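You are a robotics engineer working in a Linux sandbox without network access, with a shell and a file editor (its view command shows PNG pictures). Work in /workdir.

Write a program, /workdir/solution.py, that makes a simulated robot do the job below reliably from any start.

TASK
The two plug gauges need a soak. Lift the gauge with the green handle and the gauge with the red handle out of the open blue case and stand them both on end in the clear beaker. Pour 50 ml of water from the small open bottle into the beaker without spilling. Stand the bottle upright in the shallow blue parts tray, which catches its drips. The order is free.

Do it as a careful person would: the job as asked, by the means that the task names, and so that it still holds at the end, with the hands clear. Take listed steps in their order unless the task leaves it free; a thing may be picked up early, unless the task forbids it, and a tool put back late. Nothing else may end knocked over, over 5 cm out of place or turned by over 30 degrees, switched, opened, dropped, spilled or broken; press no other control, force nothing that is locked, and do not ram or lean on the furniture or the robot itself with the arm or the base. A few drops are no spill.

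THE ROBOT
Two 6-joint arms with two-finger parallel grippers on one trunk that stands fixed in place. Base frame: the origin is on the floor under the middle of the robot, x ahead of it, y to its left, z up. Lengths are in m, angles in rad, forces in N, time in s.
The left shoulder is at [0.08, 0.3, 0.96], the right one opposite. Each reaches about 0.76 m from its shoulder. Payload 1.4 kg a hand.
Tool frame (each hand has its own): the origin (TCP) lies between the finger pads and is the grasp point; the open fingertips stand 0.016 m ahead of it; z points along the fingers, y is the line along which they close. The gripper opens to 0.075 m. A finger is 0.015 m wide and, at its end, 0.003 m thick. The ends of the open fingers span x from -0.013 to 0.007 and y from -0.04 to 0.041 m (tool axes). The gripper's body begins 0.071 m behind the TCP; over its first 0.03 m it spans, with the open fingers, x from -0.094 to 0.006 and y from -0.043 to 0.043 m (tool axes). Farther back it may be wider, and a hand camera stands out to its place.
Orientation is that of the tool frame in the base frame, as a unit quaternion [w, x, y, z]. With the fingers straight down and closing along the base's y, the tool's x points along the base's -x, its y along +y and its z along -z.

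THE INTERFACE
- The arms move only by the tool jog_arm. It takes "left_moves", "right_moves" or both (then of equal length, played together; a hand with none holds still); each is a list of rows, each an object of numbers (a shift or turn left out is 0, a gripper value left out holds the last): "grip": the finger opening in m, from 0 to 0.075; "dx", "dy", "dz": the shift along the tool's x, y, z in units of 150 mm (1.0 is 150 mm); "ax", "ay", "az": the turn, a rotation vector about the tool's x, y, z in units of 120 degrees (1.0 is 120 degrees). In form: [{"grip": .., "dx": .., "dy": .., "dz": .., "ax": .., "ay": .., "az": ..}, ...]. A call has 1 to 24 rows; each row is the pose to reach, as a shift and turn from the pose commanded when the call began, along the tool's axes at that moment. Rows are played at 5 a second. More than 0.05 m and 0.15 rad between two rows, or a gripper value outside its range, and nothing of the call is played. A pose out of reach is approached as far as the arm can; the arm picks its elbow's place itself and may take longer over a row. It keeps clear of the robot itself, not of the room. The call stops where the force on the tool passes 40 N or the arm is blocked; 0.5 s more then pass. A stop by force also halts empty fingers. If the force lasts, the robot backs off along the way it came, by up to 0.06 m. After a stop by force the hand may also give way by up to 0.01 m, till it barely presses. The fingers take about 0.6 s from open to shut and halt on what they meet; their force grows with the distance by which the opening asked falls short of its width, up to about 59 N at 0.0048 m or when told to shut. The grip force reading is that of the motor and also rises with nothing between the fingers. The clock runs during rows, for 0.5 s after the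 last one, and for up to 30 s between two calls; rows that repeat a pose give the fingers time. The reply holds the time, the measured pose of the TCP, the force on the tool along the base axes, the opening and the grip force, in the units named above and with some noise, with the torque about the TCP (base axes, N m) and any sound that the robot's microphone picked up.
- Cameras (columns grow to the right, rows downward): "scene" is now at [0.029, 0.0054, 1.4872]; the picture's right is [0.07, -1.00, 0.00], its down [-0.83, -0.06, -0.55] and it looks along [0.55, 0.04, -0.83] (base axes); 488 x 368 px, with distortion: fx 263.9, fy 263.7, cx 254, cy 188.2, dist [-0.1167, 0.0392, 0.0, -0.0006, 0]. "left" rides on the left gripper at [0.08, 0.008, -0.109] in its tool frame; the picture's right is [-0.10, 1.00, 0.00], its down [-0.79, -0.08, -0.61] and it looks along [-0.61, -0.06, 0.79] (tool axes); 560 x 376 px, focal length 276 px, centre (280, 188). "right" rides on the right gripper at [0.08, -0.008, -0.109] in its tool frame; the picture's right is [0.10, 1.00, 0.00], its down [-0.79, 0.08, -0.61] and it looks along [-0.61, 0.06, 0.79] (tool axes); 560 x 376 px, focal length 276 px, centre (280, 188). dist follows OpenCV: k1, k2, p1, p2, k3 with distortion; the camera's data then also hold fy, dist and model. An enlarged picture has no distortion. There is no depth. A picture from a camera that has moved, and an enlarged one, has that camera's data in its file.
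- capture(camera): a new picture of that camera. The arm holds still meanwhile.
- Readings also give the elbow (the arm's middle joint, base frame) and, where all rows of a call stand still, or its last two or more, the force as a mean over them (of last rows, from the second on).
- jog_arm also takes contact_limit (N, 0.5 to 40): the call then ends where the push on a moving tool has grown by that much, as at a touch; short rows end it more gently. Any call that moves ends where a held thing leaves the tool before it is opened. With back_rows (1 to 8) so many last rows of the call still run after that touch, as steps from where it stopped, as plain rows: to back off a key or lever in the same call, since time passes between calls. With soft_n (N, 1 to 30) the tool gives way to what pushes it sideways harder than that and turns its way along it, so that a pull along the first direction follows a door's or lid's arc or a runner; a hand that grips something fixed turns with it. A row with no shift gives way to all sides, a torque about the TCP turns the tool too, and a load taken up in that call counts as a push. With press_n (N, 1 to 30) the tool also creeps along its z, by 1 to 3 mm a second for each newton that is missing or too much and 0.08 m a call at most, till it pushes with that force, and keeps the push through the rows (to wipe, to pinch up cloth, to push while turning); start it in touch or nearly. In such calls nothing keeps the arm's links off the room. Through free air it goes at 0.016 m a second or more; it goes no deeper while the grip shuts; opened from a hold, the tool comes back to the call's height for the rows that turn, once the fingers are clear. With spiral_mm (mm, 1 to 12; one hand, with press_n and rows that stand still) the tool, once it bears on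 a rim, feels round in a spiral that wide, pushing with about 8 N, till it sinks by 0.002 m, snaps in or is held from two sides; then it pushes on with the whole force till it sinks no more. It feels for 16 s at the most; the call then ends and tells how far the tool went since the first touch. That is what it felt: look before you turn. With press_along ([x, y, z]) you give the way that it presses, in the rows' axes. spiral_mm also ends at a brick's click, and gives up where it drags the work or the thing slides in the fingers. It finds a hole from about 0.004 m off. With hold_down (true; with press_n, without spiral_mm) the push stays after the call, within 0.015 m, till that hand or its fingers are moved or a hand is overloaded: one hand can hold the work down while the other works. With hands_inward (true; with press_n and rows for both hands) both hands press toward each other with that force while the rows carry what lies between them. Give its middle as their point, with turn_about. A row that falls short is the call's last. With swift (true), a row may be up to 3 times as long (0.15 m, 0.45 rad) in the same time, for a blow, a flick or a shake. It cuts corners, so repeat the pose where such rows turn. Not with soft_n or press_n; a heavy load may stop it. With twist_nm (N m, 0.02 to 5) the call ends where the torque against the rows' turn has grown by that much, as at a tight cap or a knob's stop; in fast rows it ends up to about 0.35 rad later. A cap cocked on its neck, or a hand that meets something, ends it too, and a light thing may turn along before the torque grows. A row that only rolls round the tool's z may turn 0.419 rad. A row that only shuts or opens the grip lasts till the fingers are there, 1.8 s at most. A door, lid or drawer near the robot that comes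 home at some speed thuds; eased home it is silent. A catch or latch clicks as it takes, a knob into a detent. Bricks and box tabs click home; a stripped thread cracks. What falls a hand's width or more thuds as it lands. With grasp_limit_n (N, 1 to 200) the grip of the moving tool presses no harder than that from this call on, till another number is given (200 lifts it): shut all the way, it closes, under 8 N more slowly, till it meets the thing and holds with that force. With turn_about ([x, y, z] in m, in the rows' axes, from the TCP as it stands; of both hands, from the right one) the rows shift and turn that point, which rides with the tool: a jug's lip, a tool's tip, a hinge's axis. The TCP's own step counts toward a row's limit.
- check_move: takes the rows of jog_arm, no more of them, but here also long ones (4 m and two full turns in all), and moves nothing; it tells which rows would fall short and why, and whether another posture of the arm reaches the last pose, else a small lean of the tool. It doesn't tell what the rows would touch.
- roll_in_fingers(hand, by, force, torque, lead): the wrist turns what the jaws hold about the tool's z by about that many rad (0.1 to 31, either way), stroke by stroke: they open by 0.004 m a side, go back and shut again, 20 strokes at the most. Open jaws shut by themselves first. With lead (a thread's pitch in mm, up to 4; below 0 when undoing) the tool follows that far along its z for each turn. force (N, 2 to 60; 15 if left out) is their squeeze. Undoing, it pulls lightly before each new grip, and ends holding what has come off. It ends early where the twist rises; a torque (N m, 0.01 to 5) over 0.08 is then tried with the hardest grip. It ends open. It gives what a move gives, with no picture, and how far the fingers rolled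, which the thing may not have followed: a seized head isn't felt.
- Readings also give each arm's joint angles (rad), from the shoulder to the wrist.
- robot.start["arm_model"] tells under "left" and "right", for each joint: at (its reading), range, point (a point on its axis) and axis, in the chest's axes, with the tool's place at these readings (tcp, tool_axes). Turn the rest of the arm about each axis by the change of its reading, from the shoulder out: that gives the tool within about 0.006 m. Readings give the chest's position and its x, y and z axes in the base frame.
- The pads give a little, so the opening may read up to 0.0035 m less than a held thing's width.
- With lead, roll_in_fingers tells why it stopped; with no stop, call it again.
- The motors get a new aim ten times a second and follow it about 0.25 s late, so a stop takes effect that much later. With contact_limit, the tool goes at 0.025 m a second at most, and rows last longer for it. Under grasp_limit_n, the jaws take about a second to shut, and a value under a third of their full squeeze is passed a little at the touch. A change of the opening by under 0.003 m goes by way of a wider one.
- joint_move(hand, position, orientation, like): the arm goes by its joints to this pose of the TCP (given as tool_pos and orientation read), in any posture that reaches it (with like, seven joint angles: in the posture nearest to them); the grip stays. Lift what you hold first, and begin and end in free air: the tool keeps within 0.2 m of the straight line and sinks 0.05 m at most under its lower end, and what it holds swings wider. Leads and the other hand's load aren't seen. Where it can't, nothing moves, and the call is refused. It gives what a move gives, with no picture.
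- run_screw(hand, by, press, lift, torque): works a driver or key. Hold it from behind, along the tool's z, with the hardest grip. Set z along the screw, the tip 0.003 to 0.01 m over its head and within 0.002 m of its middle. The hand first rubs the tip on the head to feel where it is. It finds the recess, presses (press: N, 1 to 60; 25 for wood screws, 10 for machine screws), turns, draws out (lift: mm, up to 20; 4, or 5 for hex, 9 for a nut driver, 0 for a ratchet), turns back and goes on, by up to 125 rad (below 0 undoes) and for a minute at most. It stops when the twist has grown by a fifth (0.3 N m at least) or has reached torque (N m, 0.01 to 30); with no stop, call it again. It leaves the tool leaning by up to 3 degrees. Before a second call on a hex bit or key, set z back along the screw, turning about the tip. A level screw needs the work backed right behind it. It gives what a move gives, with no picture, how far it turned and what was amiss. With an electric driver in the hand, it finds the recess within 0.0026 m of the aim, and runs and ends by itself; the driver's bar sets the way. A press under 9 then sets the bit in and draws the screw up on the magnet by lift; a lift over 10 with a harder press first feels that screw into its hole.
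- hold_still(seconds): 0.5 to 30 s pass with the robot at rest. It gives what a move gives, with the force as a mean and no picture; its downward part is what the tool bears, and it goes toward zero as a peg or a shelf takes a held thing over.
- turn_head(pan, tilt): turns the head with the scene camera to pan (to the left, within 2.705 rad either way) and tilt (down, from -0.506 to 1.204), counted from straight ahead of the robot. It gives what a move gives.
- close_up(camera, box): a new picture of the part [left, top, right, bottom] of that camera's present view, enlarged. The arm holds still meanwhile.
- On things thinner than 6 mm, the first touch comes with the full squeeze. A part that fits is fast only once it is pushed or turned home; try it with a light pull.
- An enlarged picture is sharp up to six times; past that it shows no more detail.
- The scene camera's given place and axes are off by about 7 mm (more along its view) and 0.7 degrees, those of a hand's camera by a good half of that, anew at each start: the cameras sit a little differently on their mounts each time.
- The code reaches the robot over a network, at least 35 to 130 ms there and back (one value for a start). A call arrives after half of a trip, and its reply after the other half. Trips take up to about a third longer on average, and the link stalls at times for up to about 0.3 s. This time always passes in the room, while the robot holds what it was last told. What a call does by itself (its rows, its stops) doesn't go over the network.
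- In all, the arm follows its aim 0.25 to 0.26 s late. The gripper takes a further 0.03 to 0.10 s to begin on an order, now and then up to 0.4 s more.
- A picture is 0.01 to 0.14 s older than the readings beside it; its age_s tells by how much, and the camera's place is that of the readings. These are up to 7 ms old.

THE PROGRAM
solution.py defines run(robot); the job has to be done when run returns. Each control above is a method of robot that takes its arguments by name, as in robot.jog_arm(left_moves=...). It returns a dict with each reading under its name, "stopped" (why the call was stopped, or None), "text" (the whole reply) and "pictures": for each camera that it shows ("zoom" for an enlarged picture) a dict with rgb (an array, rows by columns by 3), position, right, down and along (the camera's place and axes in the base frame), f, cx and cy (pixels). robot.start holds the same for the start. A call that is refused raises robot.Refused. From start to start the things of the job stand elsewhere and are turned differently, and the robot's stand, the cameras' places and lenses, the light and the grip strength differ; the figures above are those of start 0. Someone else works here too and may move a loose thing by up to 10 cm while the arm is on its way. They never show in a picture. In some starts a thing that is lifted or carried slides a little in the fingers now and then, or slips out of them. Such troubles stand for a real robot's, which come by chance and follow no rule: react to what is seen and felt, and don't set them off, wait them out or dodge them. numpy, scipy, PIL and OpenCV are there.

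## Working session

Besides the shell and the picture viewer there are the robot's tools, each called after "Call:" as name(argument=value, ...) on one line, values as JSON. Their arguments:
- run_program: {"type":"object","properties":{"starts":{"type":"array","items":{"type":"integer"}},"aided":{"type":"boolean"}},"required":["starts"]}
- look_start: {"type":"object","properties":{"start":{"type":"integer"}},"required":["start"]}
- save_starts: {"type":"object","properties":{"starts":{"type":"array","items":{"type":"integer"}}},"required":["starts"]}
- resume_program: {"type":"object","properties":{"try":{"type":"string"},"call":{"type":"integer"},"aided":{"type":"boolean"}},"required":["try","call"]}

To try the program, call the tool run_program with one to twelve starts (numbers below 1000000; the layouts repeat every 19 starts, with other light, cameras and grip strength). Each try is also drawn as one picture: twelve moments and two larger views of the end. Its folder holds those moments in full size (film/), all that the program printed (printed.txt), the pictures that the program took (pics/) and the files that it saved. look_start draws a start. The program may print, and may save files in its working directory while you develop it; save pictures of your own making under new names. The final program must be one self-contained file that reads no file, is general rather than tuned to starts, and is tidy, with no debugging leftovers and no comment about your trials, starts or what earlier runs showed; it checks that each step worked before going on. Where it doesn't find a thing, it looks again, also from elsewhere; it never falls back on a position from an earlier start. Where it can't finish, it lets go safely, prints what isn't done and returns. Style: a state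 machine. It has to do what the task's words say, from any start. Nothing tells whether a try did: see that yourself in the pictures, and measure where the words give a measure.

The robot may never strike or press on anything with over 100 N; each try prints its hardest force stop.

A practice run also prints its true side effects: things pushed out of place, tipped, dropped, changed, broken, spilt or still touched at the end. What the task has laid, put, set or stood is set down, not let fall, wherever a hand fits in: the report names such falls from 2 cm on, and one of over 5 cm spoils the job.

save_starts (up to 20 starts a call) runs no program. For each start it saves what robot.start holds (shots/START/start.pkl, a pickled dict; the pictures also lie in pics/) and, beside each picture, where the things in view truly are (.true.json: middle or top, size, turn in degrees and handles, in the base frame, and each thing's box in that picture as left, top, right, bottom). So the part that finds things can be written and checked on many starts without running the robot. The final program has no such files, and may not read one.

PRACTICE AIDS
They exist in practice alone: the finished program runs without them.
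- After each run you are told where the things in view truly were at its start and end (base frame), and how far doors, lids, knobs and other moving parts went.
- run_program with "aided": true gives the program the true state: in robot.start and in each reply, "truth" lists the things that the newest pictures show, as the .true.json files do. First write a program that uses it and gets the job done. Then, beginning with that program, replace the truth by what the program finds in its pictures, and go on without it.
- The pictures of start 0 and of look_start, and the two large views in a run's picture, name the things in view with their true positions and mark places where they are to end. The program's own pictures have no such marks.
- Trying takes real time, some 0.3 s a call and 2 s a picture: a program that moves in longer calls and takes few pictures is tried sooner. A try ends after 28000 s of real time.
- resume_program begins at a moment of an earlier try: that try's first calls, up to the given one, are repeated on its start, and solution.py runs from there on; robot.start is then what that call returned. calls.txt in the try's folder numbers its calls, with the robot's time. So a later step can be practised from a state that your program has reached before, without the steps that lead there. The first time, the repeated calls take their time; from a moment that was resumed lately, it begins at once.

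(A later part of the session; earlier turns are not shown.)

Call:
run_program(starts=[2,4], aided=true)

```text
start 2: the program ran to its end; ended at 440 s after 318 calls; force stops 0; side effects: none; picture: runs/012_start2/film.png
truly, at the start (base frame, m): green plug gauge middle [0.541, -0.15, 0.89], turned 180.0 degrees; sample beaker middle [0.474, 0.017, 0.927], turned 145.0 degrees; red plug gauge middle [0.491, -0.15, 0.89], turned 180.0 degrees; small water bottle middle [0.596, 0.241, 0.95], turned -150.0 degrees; parts tray top [0.436, 0.249, 0.884], turned 21.0 degrees; blue parts tray middle [0.436, 0.249, 0.889], turned 21.0 degrees; water bottle cap middle [0.45, 0.45, 0.887], turned -180.0 degrees; gauge case catch middle [0.449, -0.128, 0.905], slid to 0.022 (shut 0.0, open 0.022); blue gauge case middle [0.519, -0.15, 0.894], turned -180.0 degrees; gauge case lid middle [0.606, -0.151, 0.971], turned to 105.0 degrees (shut 0.0, open 105.0); belt speed dial middle [0.545, 0.59, 0.946], turned to 0.0 degrees (shut -90.0, open 90.0)
truly, at the end (base frame, m): green plug gauge middle [0.449, 0.048, 0.919], turned 130.0 degrees; sample beaker middle [0.456, 0.038, 0.927], turned 141.0 degrees; red plug gauge middle [0.457, 0.036, 0.917], turned 151.0 degrees; small water bottle middle [0.433, 0.238, 0.954], turned 168.0 degrees; parts tray top [0.437, 0.249, 0.884], turned 21.0 degrees; water bottle cap middle [0.45, 0.45, 0.887], turned -180.0 degrees; belt emergency stop middle [0.455, 0.59, 0.961], slid to 0.0 (shut 0.0, open 0.008); blue parts tray middle [0.437, 0.249, 0.889], turned 21.0 degrees; belt speed dial middle [0.545, 0.59, 0.946], turned to 0.0 degrees (shut -90.0, open 90.0); right lane switch middle [0.545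, 0.685, 0.943], turned to 0.0 degrees (shut -45.0, open 45.0)
truly, parts that move: gauge case catch slides from 0 (shut) to 22 (open) mm: 22 at the start, 22 to 22 on the way, 22 at the end; gauge case lid turns from 0 (shut) to 105 (open) degrees: 105 at the start, 105 to 105 on the way, 105 at the end; belt speed dial turns from -90 (shut) to 90 (open) degrees: 0 at the start, 0 to 0 on the way, 0 at the end; belt emergency stop slides from 0 (shut) to 8 (open) mm: 0 at the start, 0 to 0 on the way, 0 at the end; right lane switch turns from -45 (shut) to 45 (open) degrees: 0 at the start, 0 to 0 on the way, 0 at the end; left lane switch turns from -45 (shut) to 45 (open) degrees: 0 at the start, 0 to 0 on the way, 0 at the end
Setback in 'stand the green gauge': the gauge did not go down into the beaker
Setback in 'stand the green gauge': the gauge did not go down into the beaker
50 ml are in the beaker. The job is done.

start 4: the program ran to its end; ended at 384 s after 408 calls; force stops 0; side effects: beaker tipped; beaker was pushed out of place; picture: runs/012_start4/film.png
truly, at the start (base frame, m): green plug gauge middle [0.591, -0.2, 0.89], turned 180.0 degrees; sample beaker middle [0.61, 0.029, 0.927], turned -43.0 degrees; red plug gauge middle [0.541, -0.2, 0.89], turned 180.0 degrees; small water bottle middle [0.615, 0.133, 0.95], turned -118.0 degrees; parts tray top [0.461, 0.14, 0.884], turned 84.0 degrees; blue parts tray middle [0.461, 0.14, 0.889], turned 84.0 degrees; gauge case catch middle [0.499, -0.178, 0.905], slid to 0.022 (shut 0.0, open 0.022); blue gauge case middle [0.569, -0.2, 0.894], turned -180.0 degrees; belt emergency stop middle [0.505, 0.54, 0.961], slid to 0.0 (shut 0.0, open 0.008); gauge case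 lid middle [0.656, -0.201, 0.971], turned to 105.0 degrees (shut 0.0, open 105.0); belt speed dial middle [0.595, 0.54, 0.946], turned to 0.0 degrees (shut -90.0, open 90.0); right lane switch middle [0.595, 0.635, 0.943], turned to 0.0 degrees (shut -45.0, open 45.0)
truly, at the end (base frame, m): green plug gauge middle [0.591, -0.21, 0.89], turned 179.0 degrees; sample beaker middle [0.597, -0.105, 0.934], turned -41.0 degrees; red plug gauge middle [0.468, -0.321, 0.886], turned -13.0 degrees; small water bottle middle [0.615, 0.133, 0.95], turned -118.0 degrees; parts tray top [0.461, 0.14, 0.884], turned 84.0 degrees; belt emergency stop middle [0.505, 0.54, 0.961], slid to 0.0 (shut 0.0, open 0.008); water bottle cap middle [0.5, 0.4, 0.887], turned -180.0 degrees; belt speed dial middle [0.595, 0.54, 0.946], turned to 0.0 degrees (shut -90.0, open 90.0); gauge case catch middle [0.499, -0.188, 0.905], slid to 0.022 (shut 0.0, open 0.022); right lane switch middle [0.595, 0.635, 0.943], turned to 0.0 degrees (shut -45.0, open 45.0)
truly, parts that move: gauge case catch slides from 0 (shut) to 22 (open) mm: 22 at the start, 22 to 22 on the way, 22 at the end; belt emergency stop slides from 0 (shut) to 8 (open) mm: 0 at the start, 0 to 0 on the way, 0 at the end; gauge case lid turns from 0 (shut) to 105 (open) degrees: 105 at the start, 105 to 105 on the way, 105 at the end; belt speed dial turns from -90 (shut) to 90 (open) degrees: 0 at the start, 0 to 0 on the way, 0 at the end; right lane switch turns from -45 (shut) to 45 (open) degrees: 0 at the start, 0 to 0 on the way, 0 at the end
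Setback in 'sight the beaker': a pose is out of the right arm's reach
Setback in 'sight the beaker': a pose is out of the right arm's reach
Setback in 'sight the beaker': a pose is out of the right arm's reach
Setback in 'pour': no way to the bottle is clear
Setback in 'pour': no way to the bottle is clear
Setback in 'pour': no way to the bottle is clear
Setback in 'pour': no way to the bottle is clear
Setback in 'pour': no way to the bottle is clear
Setback in 'pour': no way to the bottle is clear
Setback in 'stand the bottle': no way to the bottle is clear
Setback in 'stand the bottle': no way to the bottle is clear
Setback in 'stand the bottle': no way to the bottle is clear
Setback in 'stand the bottle': no way to the bottle is clear
Setback in 'stand the bottle': no way to the bottle is clear
Setback in 'stand the bottle': no way to the bottle is clear
Setback in 'stand the red gauge': a pose is out of the right arm's reach
Setback in 'stand the red gauge': a pose is out of the right arm's reach
Setback in 'stand the red gauge': the beaker has been moved
Setback in 'look round': not found: beaker
Setback in 'look round': not found: beaker
Setback in 'look round': not found: beaker
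Setback in 'look round': not found: beaker
Setback in 'look round': not found: beaker
Setback in 'look round': not found: beaker
0 ml are in the beaker. Not done: pour, stand the bottle, stand the red gauge, stand the green gauge.
```

```bash
cd /workdir; ls; ls src tools; wc -l src/*; cat tools/build.sh tools/lg.sh tools/lib.py tools/ed.py
```

```text
__pycache__
pics
runs
shots
solution.py
src
start0
tools
view
src:
base0.py
dev.py
p1_core.py
p2_view.py
p3_find.py
p4_plan.py
p5_job.py
x_gauges.py
x_side.py

tools:
build.sh
crop.py
ed.py
grid.py
lg.sh
lib.py
mont.py
pourgeo.py
reach.py
summ.py
  165 src/base0.py
   74 src/dev.py
  398 src/p1_core.py
  192 src/p2_view.py
  234 src/p3_find.py
  310 src/p4_plan.py
  498 src/p5_job.py
    2 src/x_gauges.py
   11 src/x_side.py
 1884 total
#!/bin/bash
# build.sh [dev [extra.py]]
cd /workdir
cat src/p[0-9]_*.py > solution.py
[ "$1" = dev ] && cat src/dev.py $2 >> solution.py
python -m py_compile solution.py && wc -l solution.py
#!/bin/bash
# short log of runs
for d in "$@"; do for r in /workdir/runs/$d; do echo "#### $r"; grep -v "fit_rim\|fit_foot_ring\|fit_standing_bottle\|fit_held_bottle\|== survey\|fit_fingertips\|== right_b\|== pour\|== tip_b" $r/log.txt | sed 's/ stand the//; s/ gauge$//; s/case \[.*//' | cut -c1-${W:-175}; done; done
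import sys,glob,pickle,json,os,time
def _load(*parts):
    src=''.join(open(f'/workdir/src/{p}.py').read() for p in parts)
    exec(compile(src,'parts','exec'),globals())
_load(*[os.path.basename(f)[:-3] for f in sorted(glob.glob('/workdir/src/p[0-9]_*.py'))])
np.set_printoptions(precision=4,suppress=True,linewidth=200)
def start_shot(k):
    s=pickle.load(open(f'/workdir/shots/{k}/start.pkl','rb'))
    t=json.load(open(glob.glob(f'/workdir/shots/{k}/pics/*scene*.true.json')[0]))
    return s,{x['name']:x for x in t['things']}
def shots(run):
    S=pickle.load(open(glob.glob(f'/workdir/runs/{run}/shots.pkl')[0],'rb')); T={}
    for s in S:
        T.update(s['truth']); s['all']=dict(T)
        if isinstance(s['pic']['rgb'],bytes): s['pic']['rgb']=cv2.imdecode(np.frombuffer(s['pic']['rgb'],np.uint8),1)[...,::-1]
    return S
def foot(T,n): return np.array([*T[n]['centre'][:2],0.88])
def tool_of(s):
    r=s['read']; c=s['cam']; w,x,y,z=r[c+'_orientation']
    return Pose(np.array(r[c+'_tool_pos']),Rotation.from_quat([x,y,z,w]).as_matrix())
def draw(view,pts,col=(0,255,255),img=None,sc=1):
    if img is None: img=cv2.resize(np.clip(view.rgb[...,::-1],0,255).astype(np.uint8),None,fx=sc,fy=sc,interpolation=cv2.INTER_CUBIC).copy()
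    for u,v in view.project(np.reshape(pts,(-1,3))):
        if abs(u)<5000 and abs(v)<5000: cv2.circle(img,(int(((u+.5)*sc-.5)*16),int(((v+.5)*sc-.5)*16)),12,col,-1,cv2.LINE_AA,4)
    return img
def mont(out,ims,cols,sc=1):
    ims=[cv2.resize(a,None,fx=sc,fy=sc,interpolation=cv2.INTER_AREA) for a in ims]
    H=max(a.shape[0] for a in ims);W=max(a.shape[1] for a in ims)
    M=np.zeros((-(-len(ims)//cols)*H,cols*W,3),np.uint8)
    for i,a in enumerate(ims): M[i//cols*H:i//cols*H+a.shape[0],i%cols*W:i%cols*W+a.shape[1]]=a if a.ndim==3 else a[...,None]
    cv2.imwrite(out,M)
def edges_of(view,image,outline,pose,reach,least):
    points,normals=np.hsplit(outline(view,pose),[3]); W=placed(points,pose); px=view.project(W)
    st=np.arange(-reach-3,reach+3.1,.25); s=px[:,None]+normals[:,None]*st[:,None]
    val=ndimage.map_coordinates(image,[s[...,1],s[...,0]],order=1,mode='nearest')
    f=-14*ndimage.gaussian_filter1d(val,4,axis=1,order=1,mode='nearest'); f[:,abs(st)>reach]=0
    b=np.argmax(f*(1-.4*abs(st)/reach),1); ok=(f.max(1)>least)&view.shows(W,2)
    return W[ok],normals[ok],(px+normals*st[b][:,None])[ok]
def beaker_axis(T):
    b=T['sample beaker']; return foot(T,'sample beaker')-0.002*level(b['yaw']+180)
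def pnp(view,T,init=None,use='KBTCG'):
    import copy
    r,g,b=cv2.split(np.log(cv2.GaussianBlur(view.rgb,(0,0),.6)+8)); tint=np.clip(np.minimum((g-r)/.12-.35,(b-g)/.05+2.5),0,1)
    C=foot(T,'red plug gauge')+[.028,0,0] if 'blue gauge case' not in T else foot(T,'blue gauge case')
    M=[]
    if 'K' in use: M+=[(-view.shade(),rings(FOOT_RING),standing(beaker_axis(T)),.1)]
    if 'B' in use: M+=[(view.paint('label'),label_outline,standing(foot(T,'small water bottle')),.3)]
    if 'T' in use and 'blue parts tray' in T: M+=[(tint,silhouette(TRAY),standing(foot(T,'blue parts tray'),T['blue parts tray']['yaw']),.3)]
    if 'C' in use: M+=[(view.paint('case'),silhouette(corners(CASE_SIZE,CASE_BOX)),standing(C),.3)]
    if 'G' in use: M+=[(view.paint(c),silhouette(HANDLE),Pose(np.array(T[c+' plug gauge']['centre'])+[0,.012,0],turn_about(UP,-90)),.3) for c in('red','green')]
    M=[m for m in M if relative(m[2].p,view.pose)[2]>0.08]
    v=copy.copy(view); p0=view.pose; x=np.zeros(6) if init is None else np.r_[0,0,0,init]
    def setp(x): v.pose=Pose(p0.p+x[:3],turn(x[3:])@p0.R)
    for reach in (14,8,5,3,2):
        setp(x); E=[edges_of(v,im,o,p,reach,l) for im,o,p,l in M]; W,N,P=(np.concatenate(e) for e in zip(*E))
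        def res(x): setp(x); return np.r_[((v.project(W)-P)*N).sum(1)/max(reach/4,.7),x[:3]/.02]
        x=least_squares(res,x,loss='cauchy',x_scale=.01).x
    r=res(x); return v,x,(abs(r)<2).sum(),np.concatenate([placed(o(v,p)[:,:3],p) for im,o,p,l in M])
class FakeRobot:
    Refused=RuntimeError
    def __init__(s,start): s.start=start
def fake(k):
    s,T=start_shot(k); link=Link(FakeRobot(s)); lay=Layout()
    if k==3: T['blue parts tray']['yaw']=T['blue parts tray']['yaw']
    lay.case=standing(foot(T,'red plug gauge')+[.028,0,0]); lay.beaker=standing(foot(T,'sample beaker')); lay.bottle=standing(foot(T,'small water bottle')); lay.tray=standing(foot(T,'blue parts tray'),T['blue parts tray']['yaw'])
    return s,T,Arm(link,'left'),Arm(link,'right'),lay
def hp(R): return f"{heading_of(R[:,2]):.0f}/{-math.degrees(math.asin(R[2,2])):.0f}"
def hv(s):
    v=View(s['pic']); tool=tool_of(s); err=Pose(*s['error']); true=Pose(tool.p+err.p,err.R@tool.R)
    v.pose=composed(true,shifted(seen_from(tool,v.pose),s['misfit'])); return v,true
def lay_of(s):
    lay=Layout()
    for k,p in s['lay'].items(): setattr(lay,k,p and Pose(*p))
    return lay
def sub(p,*pairs):
    p='/workdir/src/'+p+'.py'; s=open(p).read()
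    for a,b in pairs:
        if isinstance(a,tuple):
            i=s.index(a[0]); j=s.index(a[1],i) if a[1] else len(s); s=s[:i]+b+s[j:]
        else:
            assert a in s,a; s=s.replace(a,b)
    open(p,'w').write(s)
```

```bash
cd /workdir; cat src/p1_core.py src/p2_view.py
```

```text
"""Soak two plug gauges: pour 50 ml into the beaker, stand the bottle in the tray, stand the gauges in the beaker.

The left hand works the bottle and the right hand the gauges. The head camera finds things roughly and reads the
water level; each hand's own camera guides that hand, because the arms are soft and their readings are a little off.
Lengths are in m; angles are in rad, except headings, pitches and slants, which are in degrees.
"""
import itertools
import math
from collections import Counter, namedtuple

import cv2
import numpy as np
from scipy import ndimage
from scipy.optimize import least_squares
from scipy.spatial import KDTree
from scipy.spatial.transform import Rotation

# Sizes of the workplace and its things.
BENCH_Z = 0.88
BEAKER_RADIUS, BEAKER_BORE, BEAKER_HEIGHT, BEAKER_FLOOR = 0.036, 0.033, 0.095, 0.003
BOTTLE_RADIUS, BOTTLE_HEIGHT, MOUTH_RADIUS = 0.0245, 0.14, 0.011
TRAY_SIZE, TRAY_FLOOR = (0.15, 0.11, 0.018), 0.004
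CASE_SIZE, CASE_FLOOR, LID_OPEN = (0.13, 0.164, 0.028), 0.0035, 105
LID_SIZE, LABEL_SPAN = (0.012, 0.164, 0.132), (0.051, 0.090)
FOOT_RING, RIM = (0.0219, 0.0265, 0.001), (0.0337, 0.0353, 0.094)  # inner radius, outer radius, height
CASE_WALLS = [((x, 0, 0.014), (0.005, 0.164, 0.028)) for x in (-0.0625, 0.0625)] + [((-0.072, 0.02, 0.023), (0.02, 0.02, 0.046))]
CASE_WALLS += [((0, y, 0.014), (0.13, 0.005, 0.028)) for y in (-0.0795, 0.0795)]
WATER_INDEX = 1.333
WORK_AREA = (0.28, 0.74), (-0.5, 0.55)
GAUGE_LENGTH, HANDLE_LENGTH, HANDLE_FLATS, STEEL_RADIUS = 0.08, 0.054, 0.013, 0.005

# The gripper in its tool frame: rows of (z, x of the finger's slanted edge, finger thickness).
FINGER = np.array([(0.016, -0.003, 0.003), (0.004, -0.014, 0.005), (-0.0085, -0.0255, 0.007), (-0.029, -0.046, 0.012),
                   (-0.041, -0.060, 0.016), (-0.047, -0.077, 0.018), (-0.053, -0.094, 0.020), (-0.095, -0.094, 0.022)])
FINGER_BACK = 0.0065
FINGERTIP = np.array([0.0, 0.0, 0.016])
WIDE_OPEN = 0.075
UP = np.array([0.0, 0.0, 1.0])


class Setback(Exception):
    """A step did not work out."""


# ---------------------------------------------------------------------------------------------------------- geometry

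Pose = namedtuple("Pose", "p R")
NO_ERROR = Pose(np.zeros(3), np.eye(3))


def unit(v):
    return np.asarray(v, float) / np.linalg.norm(v)


def turn(vector):
    return cv2.Rodrigues(np.asarray(vector, float))[0]


def turn_vector(matrix):
    return Rotation.from_matrix(matrix).as_rotvec()


def turn_about(axis, degrees):
    return turn(unit(axis) * math.radians(degrees))


def turn_between(a, b):
    """The least rotation that takes direction a to direction b."""
    axis = np.cross(unit(a), unit(b))
    return turn(axis / max(np.linalg.norm(axis), 1e-9) * math.atan2(np.linalg.norm(axis), unit(a) @ unit(b)))


def level(degrees):
    """The level unit vector of a heading."""
    return np.array([math.cos(math.radians(degrees)), math.sin(math.radians(degrees)), 0.0])


def heading_of(v):
    return math.degrees(math.atan2(v[1], v[0]))


def flat_distance(a, b):
    return math.hypot(a[0] - b[0], a[1] - b[1])


def pointing(heading, pitch):
    """Tool axes with the fingers along a heading, pitched down, and the hand camera underneath."""
    side = level(heading + 90)
    z = turn_about(side, pitch) @ level(heading)
    return np.column_stack([np.cross(side, z), side, z])


def shifted(pose, shift):
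    return Pose(pose.p + shift, pose.R)


def placed(points, pose):
    return np.asarray(points) @ pose.R.T + pose.p


def relative(points, pose):
    return (np.asarray(points) - pose.p) @ pose.R


def composed(frame, pose):
    return Pose(placed(pose.p, frame), frame.R @ pose.R)


def seen_from(frame, pose):
    return Pose(relative(pose.p, frame), frame.R.T @ pose.R)


def angle_between(a, b):
    return math.degrees(math.acos(np.clip(unit(a) @ unit(b), -1, 1)))


def circle(radius, z=0.0, count=36):
    a = np.linspace(0, 2 * math.pi, count, endpoint=False)
    return np.column_stack([radius * np.cos(a), radius * np.sin(a), np.full(count, z)])


def gripper_points(gap):
    """Points on the fingers, the body, the wrist and the hand camera, in the tool frame."""
    points = []
    for z in np.linspace(FINGER[0, 0], FINGER[-1, 0], 24):
        edge, thick = (np.interp(-z, -FINGER[:, 0], FINGER[:, k]) for k in (1, 2))
        points += itertools.product(np.linspace(FINGER_BACK, edge, 5), (-gap / 2 - thick, 0, gap / 2 + thick), [z])
    points += itertools.product(np.linspace(FINGER_BACK, -0.094, 5), (-0.043, 0.043), (-0.071, -0.101))
    for z in np.linspace(-0.1, -0.2, 5):
        points += list(circle(0.034, z, 10) + [-0.044, 0, 0])
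    points += itertools.product((0.03, 0.055, 0.08, 0.108), (-0.022, 0.022), (-0.105, -0.135))
    return np.array(points)


class Obstacles:
    """Upright cylinders and boxes that a hand has to keep clear of."""

    def __init__(self):
        self.cylinders, self.boxes = [], []

    def add_cylinder(self, foot, radius, height):
        self.cylinders.append((foot, radius, height))

    def add_box(self, pose, size):
        self.boxes.append((pose, np.array(size) / 2))

    def clearance(self, points):
        """The least distance of the points from any obstacle, negative inside one."""
        beyond = [np.column_stack([np.hypot(*(points - foot)[:, :2].T) - radius, points[:, 2] - foot[2] - height])
                  for foot, radius, height in self.cylinders]
        beyond += [np.abs(relative(points, pose)) - half for pose, half in self.boxes]
        return min(((np.linalg.norm(np.maximum(d, 0), axis=1) + np.minimum(d.max(axis=1), 0)).min() for d in beyond),
                   default=1.0)


# -------------------------------------------------------------------------------------------------------------- arms

JOINTS = [0, 1, 3, 4, 5, 6]


class Kinematics:
    """Forward and inverse kinematics of one arm, from the robot's own arm model."""

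    MARGIN = np.array([0.05, 0.05, 0.2, 0.05, 0.1, 0.05])
    AMPLE = np.array([0.15, 0.15, 0.85, 0.15, 0.3, 0.15])
    EXACT = 2e-4

    def __init__(self, model, chest):
        self.zero = np.array(model["at"])[JOINTS]
        self.axes = np.array([unit(model["axis"][j]) for j in JOINTS])
        self.points = np.array(model["point"])[JOINTS] + chest
        self.low, self.high = np.array(model["range"])[JOINTS].T
        self.tool = Pose(np.array(model["tcp"]) + chest, Rotation.from_matrix(np.array(model["tool_axes"]).T).as_matrix())

    def chain(self, q):
        R, t, axes, points = np.eye(3), np.zeros(3), [], []
        for axis, point, angle in zip(self.axes, self.points, q - self.zero):
            axes.append(R @ axis)
            points.append(R @ point + t)
            step = turn(axis * angle)
            t, R = t + R @ (point - step @ point), R @ step
        return Pose(R @ self.tool.p + t, R @ self.tool.R), np.array(axes), np.array(points)

    def pose(self, q):
        return self.chain(q)[0]

    def descend(self, goal, q):
        """From a posture toward a pose. Returns how far the pose is still missed, and the posture."""
        low, high, best = self.low + self.MARGIN, self.high - self.MARGIN, (math.inf, q)
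        for _ in range(40):
            pose, axes, points = self.chain(q)
            error = np.r_[goal.p - pose.p, 0.2 * cv2.Rodrigues(goal.R @ pose.R.T)[0].ravel()]
            miss, last = np.linalg.norm(error), best[0]
            best = (miss, q) if miss < last else best
            if miss < self.EXACT or abs(miss - last) < 1e-5:
                break
            jacobian = np.r_[np.cross(axes, pose.p - points).T, 0.2 * axes.T]
            for _ in range(2):
                step = jacobian.T @ np.linalg.solve(jacobian @ jacobian.T + (1e-5 + 0.02 * miss) * np.eye(6), error)
                jacobian[:, ((q <= low) & (step < 0)) | ((q >= high) & (step > 0))] = 0
            q = np.clip(q + step / max(1, np.abs(step).max() / 0.5), low, high)
        return best

    def solve(self, goal, near=None, within=EXACT):
        """Joint angles for a pose, continuing from `near` if given; None if it is out of reach."""
        seeds = [near] if near is not None else [np.array([0, 0.4, 1.6, 0.5, 1.57, roll]) for roll in (0, 1.5, -1.5)]
        return next((q for miss, q in (self.descend(goal, seed) for seed in seeds) if miss < within), None)

    def ease(self, *poses):
        """How far the joints stay from their ends over some neighbouring poses: 1 is ample, below 0 is out of reach."""
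        q, least = None, 1.0
        for pose in poses:
            q = self.solve(pose, q)
            if q is None:
                return -1.0
            least = min(least, *(np.minimum(q - self.low, self.high - q) - self.MARGIN) / (self.AMPLE - self.MARGIN))
        return least


class Link:
    """The robot, with its newest readings."""

    def __init__(self, robot):
        self.robot, self.readings = robot, robot.start

    def call(self, name, **arguments):
        try:
            reply = getattr(self.robot, name)(**arguments)
        except self.robot.Refused as refusal:
            raise Setback(f"{name} was refused: {refusal}") from refusal
        if "left_tool_pos" in reply:
            self.readings = reply
        return reply

    def wait(self, seconds):
        self.call("hold_still", seconds=seconds)


class Arm:
    """One arm. It keeps track of the commanded pose and leads each soft joint by its friction and its load."""

    FRICTION = np.array([0.003, 0.010, 0.010, 0.008, 0.006, 0.004])
    MOST_TRIM = 0.045
    RAISE = np.array([0, -1.0, -0.5, 0.3, 0, 0])

    def __init__(self, link, side):
        self.link, self.side = link, side
        self.kinematics = Kinematics(link.robot.start["arm_model"][side], np.array(link.robot.start["chest position"]))
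        self.base = self.kinematics.points[0]
        self.camera = Camera(link, side, self)
        self.error = NO_ERROR
        self.resume()

    def resume(self):
        """Take up from where the arm stands."""
        self.aim, self.goal_q = self.read_pose, self.q
        self.trim, self.way = np.zeros(6), np.zeros(6)

    def reading(self, name):
        return self.link.readings[f"{self.side}_{name}"]

    def corrected(self, pose):
        """Where the tool truly is at a reading, as far as `error` is known."""
        return Pose(pose.p + self.error.p, self.error.R @ pose.R)

    def as_read(self, pose):
        return Pose(pose.p - self.error.p, self.error.R.T @ pose.R)

    @property
    def read_pose(self):
        w, x, y, z = self.reading("orientation")
        return Pose(np.array(self.reading("tool_pos")), Rotation.from_quat([x, y, z, w]).as_matrix())

    @property
    def pose(self):
        return self.corrected(self.read_pose)

    @property
    def goal(self):
        return self.corrected(self.kinematics.pose(self.goal_q))

    @property
    def q(self):
        return np.array(self.reading("joint angles"))[JOINTS]

    @property
    def gap(self):
        return self.reading("finger_gap")

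    def bearing(self, point):
        return heading_of(point - self.base)

    def ease(self, *poses):
        return self.kinematics.ease(*map(self.as_read, poses))

    def limbs(self, q):
        """Points round the upper arm and round the forearm in a posture."""
        shoulder, elbow, wrist = self.kinematics.chain(q)[2][1:4]
        return [np.concatenate([end + circle(radius, 0, 12) @ turn_between(UP, b - a).T for end in (a, b)])
                for a, b, radius in ((shoulder, elbow, 0.05), (elbow, wrist, 0.03))]

    def learn_error(self, seen, true):
        """Correct the readings by an upright thing that the hand's camera sees elsewhere than it stands."""
        upright, tool = turn_between(seen.R[:, 2], UP), self.pose.p
        self.error = Pose(self.error.p + true.p + upright @ (tool - seen.p) - tool, upright @ self.error.R)

    def play(self, postures, grip=None):
        """Send joint postures as rows, one row each."""
        kin = self.kinematics
        for first in range(0, len(postures), 24):
            rows = []
            for q in postures[first:first + 24]:
                self.way = np.clip(self.way + (q - self.goal_q) / 0.003, -1, 1)
                self.goal_q = q
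                aim = kin.pose(np.clip(q + self.FRICTION * self.way + self.trim, kin.low + 0.02, kin.high - 0.02))
                move = np.r_[relative(aim.p, self.aim) / 0.15, turn_vector(self.aim.R.T @ aim.R) / math.radians(120)]
                rows.append(dict(zip(("dx", "dy", "dz", "ax", "ay", "az"), move.tolist())))
                if grip is not None:
                    rows[-1]["grip"] = grip
            try:
                reply = self.link.call("jog_arm", **{f"{self.side}_moves": rows})
                if reply["stopped"] or "out of reach" in reply["text"]:
                    raise Setback(f"the {self.side} arm stopped short: {reply['stopped'] or 'out of reach'}")
            except Setback:
                self.resume()
                raise
            self.aim = aim

    def move(self, *poses, step=0.025, swing=0.08, grip=None):
        """Go through the poses in straight lines, by at most `step` and `swing` a row."""
        start, q, postures = self.goal, self.goal_q, []
        for end in poses:
            rotation = turn_vector(start.R.T @ end.R)
            count = math.ceil(max(np.linalg.norm(end.p - start.p) / step, np.linalg.norm(rotation) / swing, 1))
            for part in np.arange(1, count + 1) / count:
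                pose = Pose(start.p + (end.p - start.p) * part, start.R @ turn(rotation * part))
                q = self.kinematics.solve(self.as_read(pose), q, within=0.01)
                if q is None:
                    raise Setback(f"a pose is out of the {self.side} arm's reach")
                postures.append(q)
            start = end
        self.play(postures, grip)

    def travel(self, goal, obstacles, load=(), grip=None):
        """Swing by the joints to a pose, in an arc as high as the obstacles call for."""
        kin = self.kinematics
        end = kin.solve(self.as_read(goal))
        if end is None:
            raise Setback(f"a pose is out of the {self.side} arm's reach")
        body = np.array([*gripper_points(max(self.gap, grip or 0)), *load])
        share = np.linspace(0, 1, 120)
        arcs = []
        for height in (0, 0.1, 0.2, 0.35, 0.5):
            way = self.goal_q + np.outer(share, end - self.goal_q) + np.outer(np.sin(math.pi * share), height * self.RAISE)
            way = np.clip(way, kin.low + kin.MARGIN, kin.high - kin.MARGIN)
            room = [obstacles.clearance(placed(body, kin.pose(q))) for q in way[::7]]
            arcs.append((min(room), way))
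            if min(room) > min(0.035, room[0], room[-1]) - 0.003:
                break
        way = max(arcs, key=lambda arc: arc[0])[1]
        poses = [kin.pose(q) for q in way]
        rows = np.cumsum([0] + [max(np.linalg.norm(b.p - a.p) / 0.03, np.linalg.norm(turn_vector(a.R.T @ b.R)) / 0.1)
                                for a, b in zip(poses, poses[1:])])
        self.play([way[min(np.searchsorted(rows, row), len(way) - 1)]
                   for row in np.linspace(0, rows[-1], math.ceil(rows[-1]) + 2)[1:]], grip)

    def rise(self, z):
        """Go straight up to a height, or as far as the arm reaches."""
        start = self.goal
        for lift in np.arange(z - start.p[2], 0.005, -0.02):
            if self.kinematics.solve(self.as_read(shifted(start, lift * UP)), self.goal_q) is not None:
                return self.move(shifted(start, lift * UP))

    def settle(self, within=0.002):
        """Trim the joints till the tool stands at its goal. Only for use in free air."""
        for _ in range(3):
            goal, pose = self.goal, self.pose
            if np.linalg.norm(goal.p - pose.p) < within and np.linalg.norm(turn_vector(goal.R.T @ pose.R)) < 8 * within:
                return
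            short = self.goal_q - self.q
            short[np.abs(short) < 0.002] = 0
            self.trim = np.clip(self.trim + short, -self.MOST_TRIM, self.MOST_TRIM)
            self.way = np.where(short == 0, self.way, np.sign(short))
            self.play([self.goal_q])

    def lower_till_touch(self, depth, step=0.003):
        """Feel down by at most `depth`; the tool has touched where it stops following. Returns whether it has."""
        lag = self.pose.p[2] - self.goal.p[2]
        for _ in range(math.ceil(depth / step)):
            before = self.pose.p[2]
            self.move(shifted(self.goal, -step * UP), step=step)
            if self.pose.p[2] - self.goal.p[2] - lag > 0.0045 and before - self.pose.p[2] < 0.4 * step:
                return True
        return False

    def set_gap(self, gap, force=None):
        limit = {} if force is None else {"grasp_limit_n": force}
        self.link.call("jog_arm", **{f"{self.side}_moves": [{"grip": gap}] * 3}, **limit)


# ------------------------------------------------------------------------------------------------------------ seeing

# Hue and its half width in degrees, and the least saturation.
COLOURS = {"label": (42, 17, 0.4), "faint label": (40, 22, 0.2), "red": (-5, 22, 0.27), "green": (143, 32, 0.27),
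           "case": (216, 20, 0.3)}


def white_balanced(rgb):
    pixels = rgb[::4, ::4].reshape(-1, 3)
    most = pixels.max(axis=1)
    grey = pixels[(most > 60) & (most < 235) & (pixels.min(axis=1) > 0.7 * most)]
    return rgb if len(grey) < 300 else rgb / np.median(grey / grey.mean(axis=1, keepdims=True), axis=0)


class View:
    """One picture with the pose and the lens of its camera."""

    def __init__(self, picture):
        self.rgb = white_balanced(np.asarray(picture["rgb"], np.float32))
        self.size = np.array(self.rgb.shape[1::-1])
        axes = np.column_stack([picture["right"], picture["down"], picture["along"]])
        self.pose = Pose(np.array(picture["position"]), Rotation.from_matrix(axes).as_matrix())
        self.focal = np.array([picture["f"], picture.get("fy", picture["f"])], float)
        self.centre = np.array([picture["cx"], picture["cy"]]) - 0.5
        self.dist = np.array(picture.get("dist", np.zeros(5)), float)

    def bend(self, flat):
        k1, k2, p1, p2, k3 = self.dist
        x, y = flat[..., 0], flat[..., 1]
        r2 = x * x + y * y
        scale = 1 + r2 * (k1 + r2 * (k2 + r2 * k3))
        return np.stack([x * scale + 2 * p1 * x * y + p2 * (r2 + 2 * x * x),
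                         y * scale + 2 * p2 * x * y + p1 * (r2 + 2 * y * y)], axis=-1)

    def project(self, points):
        local = relative(points, self.pose)
        return self.bend(local[..., :2] / np.maximum(local[..., 2:], 1e-3)) * self.focal + self.centre

    def rays(self, pixels):
        """The directions of pixels, scaled to a depth of one."""
        bent = flat = (np.asarray(pixels, float) - self.centre) / self.focal
        for _ in range(8):
            flat = flat + bent - self.bend(flat)
        return np.concatenate([flat, np.ones_like(flat[..., :1])], axis=-1) @ self.pose.R.T

    def at_height(self, pixels, z):
        rays = self.rays(pixels)
        return self.pose.p + rays * (z - self.pose.p[2]) / rays[..., 2:]

    def shows(self, points, margin=0):
        pixels = self.project(points)
        return ((pixels >= margin) & (pixels <= self.size - 1 - margin)).all(axis=-1)

    def pixel_size(self, point):
        return relative(point, self.pose)[2] / self.focal[0]

    def sample(self, image, points):
        return ndimage.map_coordinates(image, np.moveaxis(self.project(points)[..., ::-1], -1, 0), order=1, mode="nearest")

    def box_round(self, points):
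        """The box for a close-up that shows all the points."""
        pixels = self.project(points)
        low, high = pixels.min(axis=0), pixels.max(axis=0)
        half = self.size / 2 * np.clip(((high - low) / self.size).max(), 1 / 6, 1)
        middle = np.clip((low + high) / 2, half, self.size - half)
        return [int(v) for v in (*(middle - half), *(middle + half))]

    def mask(self, *bodies):
        """The pixels that convex bodies cover."""
        mask = np.zeros(self.rgb.shape[:2], np.uint8)
        for points in bodies:
            ahead = np.linalg.norm(points - self.pose.p, axis=1) < 2 * relative(points, self.pose)[:, 2]
            if ahead.any():
                cv2.fillConvexPoly(mask, cv2.convexHull(np.rint(self.project(points[ahead])).astype(np.int32)), 1)
        return mask > 0

    def shade(self, blur=0.7):
        """The logarithm of the brightness, so that differences are contrasts."""
        return cv2.GaussianBlur(np.log(self.rgb.mean(axis=2) + 8), (0, 0), blur)

    def paint(self, colour):
        """How surely each pixel has one of the job's colours, from 0 to 1."""
        hue, sat, value = cv2.split(cv2.cvtColor(cv2.GaussianBlur(self.rgb, (0, 0), 0.6), cv2.COLOR_RGB2HSV))
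        middle, width, least = COLOURS[colour]
        off = np.abs((hue - middle + 180) % 360 - 180)
        return np.clip(np.minimum.reduce([(width - off) / 12, (sat - least) / 0.2, (value - 22) / 16]) + 0.5, 0, 1)


class Camera:
    """The head's camera, or that of an arm's hand."""

    def __init__(self, link, name, arm=None):
        self.link, self.name, self.arm = link, name, arm
        self.misfit = np.zeros(3)
        self.wide = None

    def view(self, picture):
        view = View(picture)
        if self.arm is not None:
            view.pose = composed(self.arm.pose, shifted(seen_from(self.arm.read_pose, view.pose), self.misfit))
        return view

    def look(self):
        self.wide = self.view(self.link.call("capture", camera=self.name)["pictures"][self.name])
        return self.wide

    def close_up(self, points):
        """An enlarged picture of some points; the camera must not have moved since its last look."""
        return self.view(self.link.call("close_up", camera=self.name, box=self.wide.box_round(points))["pictures"]["zoom"])


def likeness(before, now, region, hidden, play):
    """How alike the edges in a region of two views are, shifted by up to `play` pixels; 1 if too few of them show."""
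    old, new = (np.dstack(np.gradient(view.shade())) for view in (before, now))
    seen = region & ~hidden
    if (old[seen] ** 2).sum() < 0.25 * (old[region] ** 2).sum() or not seen.any():
        return 1.0
    return max(unit(old[seen].ravel()) @ unit(np.roll(new, shift, (0, 1))[seen].ravel())
               for shift in itertools.product(range(-play, play + 1), repeat=2))


Fit = namedtuple("Fit", "pose share")


def blobs(mask, close=1):
    """The pixels of each patch of a mask, largest first."""
    labels, count = ndimage.label(cv2.morphologyEx(mask.astype(np.uint8), cv2.MORPH_CLOSE, np.ones((close, close))))
    patches = ndimage.value_indices(labels, ignore_value=0).values()
    return sorted((np.column_stack(p[::-1]).astype(np.float32) for p in patches if len(p[0]) > 12), key=len, reverse=True)


def traced(view, pose, loop, count=80):
    """Evenly spread points of a model's closed loop, with their outward normals in the picture."""
    loop = np.r_[loop, loop[:1]]
    pixels = view.project(placed(loop, pose))
    sides = np.diff(pixels, axis=0)
    run = np.r_[0, np.cumsum(np.linalg.norm(sides, axis=1))]
    marks = (np.arange(count) + 0.5) / count * run[-1]
    normals = sides[np.searchsorted(run, marks) - 1] @ [[0, -1], [1, 0]]
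    normals *= math.copysign(1, cv2.contourArea(pixels.astype(np.float32), oriented=True))
    points = np.column_stack([np.interp(marks, run, c) for c in loop.T])
    return np.c_[points, normals / np.linalg.norm(normals, axis=1, keepdims=True)]


def silhouette(*parts):
    """The outline of convex parts."""
    def outline(view, pose):
        hulls = [cv2.convexHull(view.project(placed(part, pose)).astype(np.float32), returnPoints=False) for part in parts]
        return np.concatenate([traced(view, pose, part[hull.ravel()]) for part, hull in zip(parts, hulls)])
    return outline


def tamed(misses):
    """Misses with the large ones made small, so that they can't rule a fit."""
    return np.sign(misses) * np.sqrt(np.log1p(misses ** 2))


def fit_outline(view, image, outline, pose, spread, reaches, least=0.25):
    """Move a model from `pose` till its outline lies where the image falls off by at least `least`.

    `spread` is how far it may shift along and turn about its own axes, `reaches` are the search widths in pixels, and
    the result's share is the part of the outline that was met.
    """
    spread, change, share = np.array(spread, float), np.zeros(6), 0.0

    def moved(c):
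        return Pose(pose.p + pose.R @ (c * spread)[:3], pose.R @ turn((c * spread)[3:]))

    for reach in reaches:
        points, normals = np.hsplit(outline(view, moved(change)), [3])
        pixels = view.project(placed(points, moved(change)))
        steps = np.arange(-reach - 3, reach + 3.1, 0.25)
        strips = pixels[:, None] + normals[:, None] * steps[:, None]
        values = ndimage.map_coordinates(image, [strips[..., 1], strips[..., 0]], order=1, mode="nearest")
        fall = -14 * ndimage.gaussian_filter1d(values, 4, axis=1, order=1, mode="nearest")
        fall[:, np.abs(steps) > reach] = 0
        best = np.argmax(fall * (1 - 0.4 * np.abs(steps) / reach), axis=1)
        peak = np.maximum(fall - 0.6 * fall[np.arange(len(best)), best, None], 0) * (np.abs(steps - steps[best, None]) < 2.5)
        offset = peak @ steps / np.maximum(peak.sum(axis=1), 1e-9)
        met = (fall.max(axis=1) > least) & view.shows(placed(points, moved(change)), 2)
        if met.sum() < 10:
            return Fit(moved(change), 0.0)
        edges, scale = pixels + normals * offset[:, None], max(reach / 4, 0.5)

        def misses(c):
            return ((view.project(placed(points[met], moved(c))) - edges[met]) * normals[met]).sum(axis=1)

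        change = least_squares(lambda c: np.r_[tamed(misses(c) / scale), c], change, max_nfev=15).x
        share = (np.abs(misses(change)) < 2 * scale).sum() / len(points)
    return Fit(moved(change), share)
```

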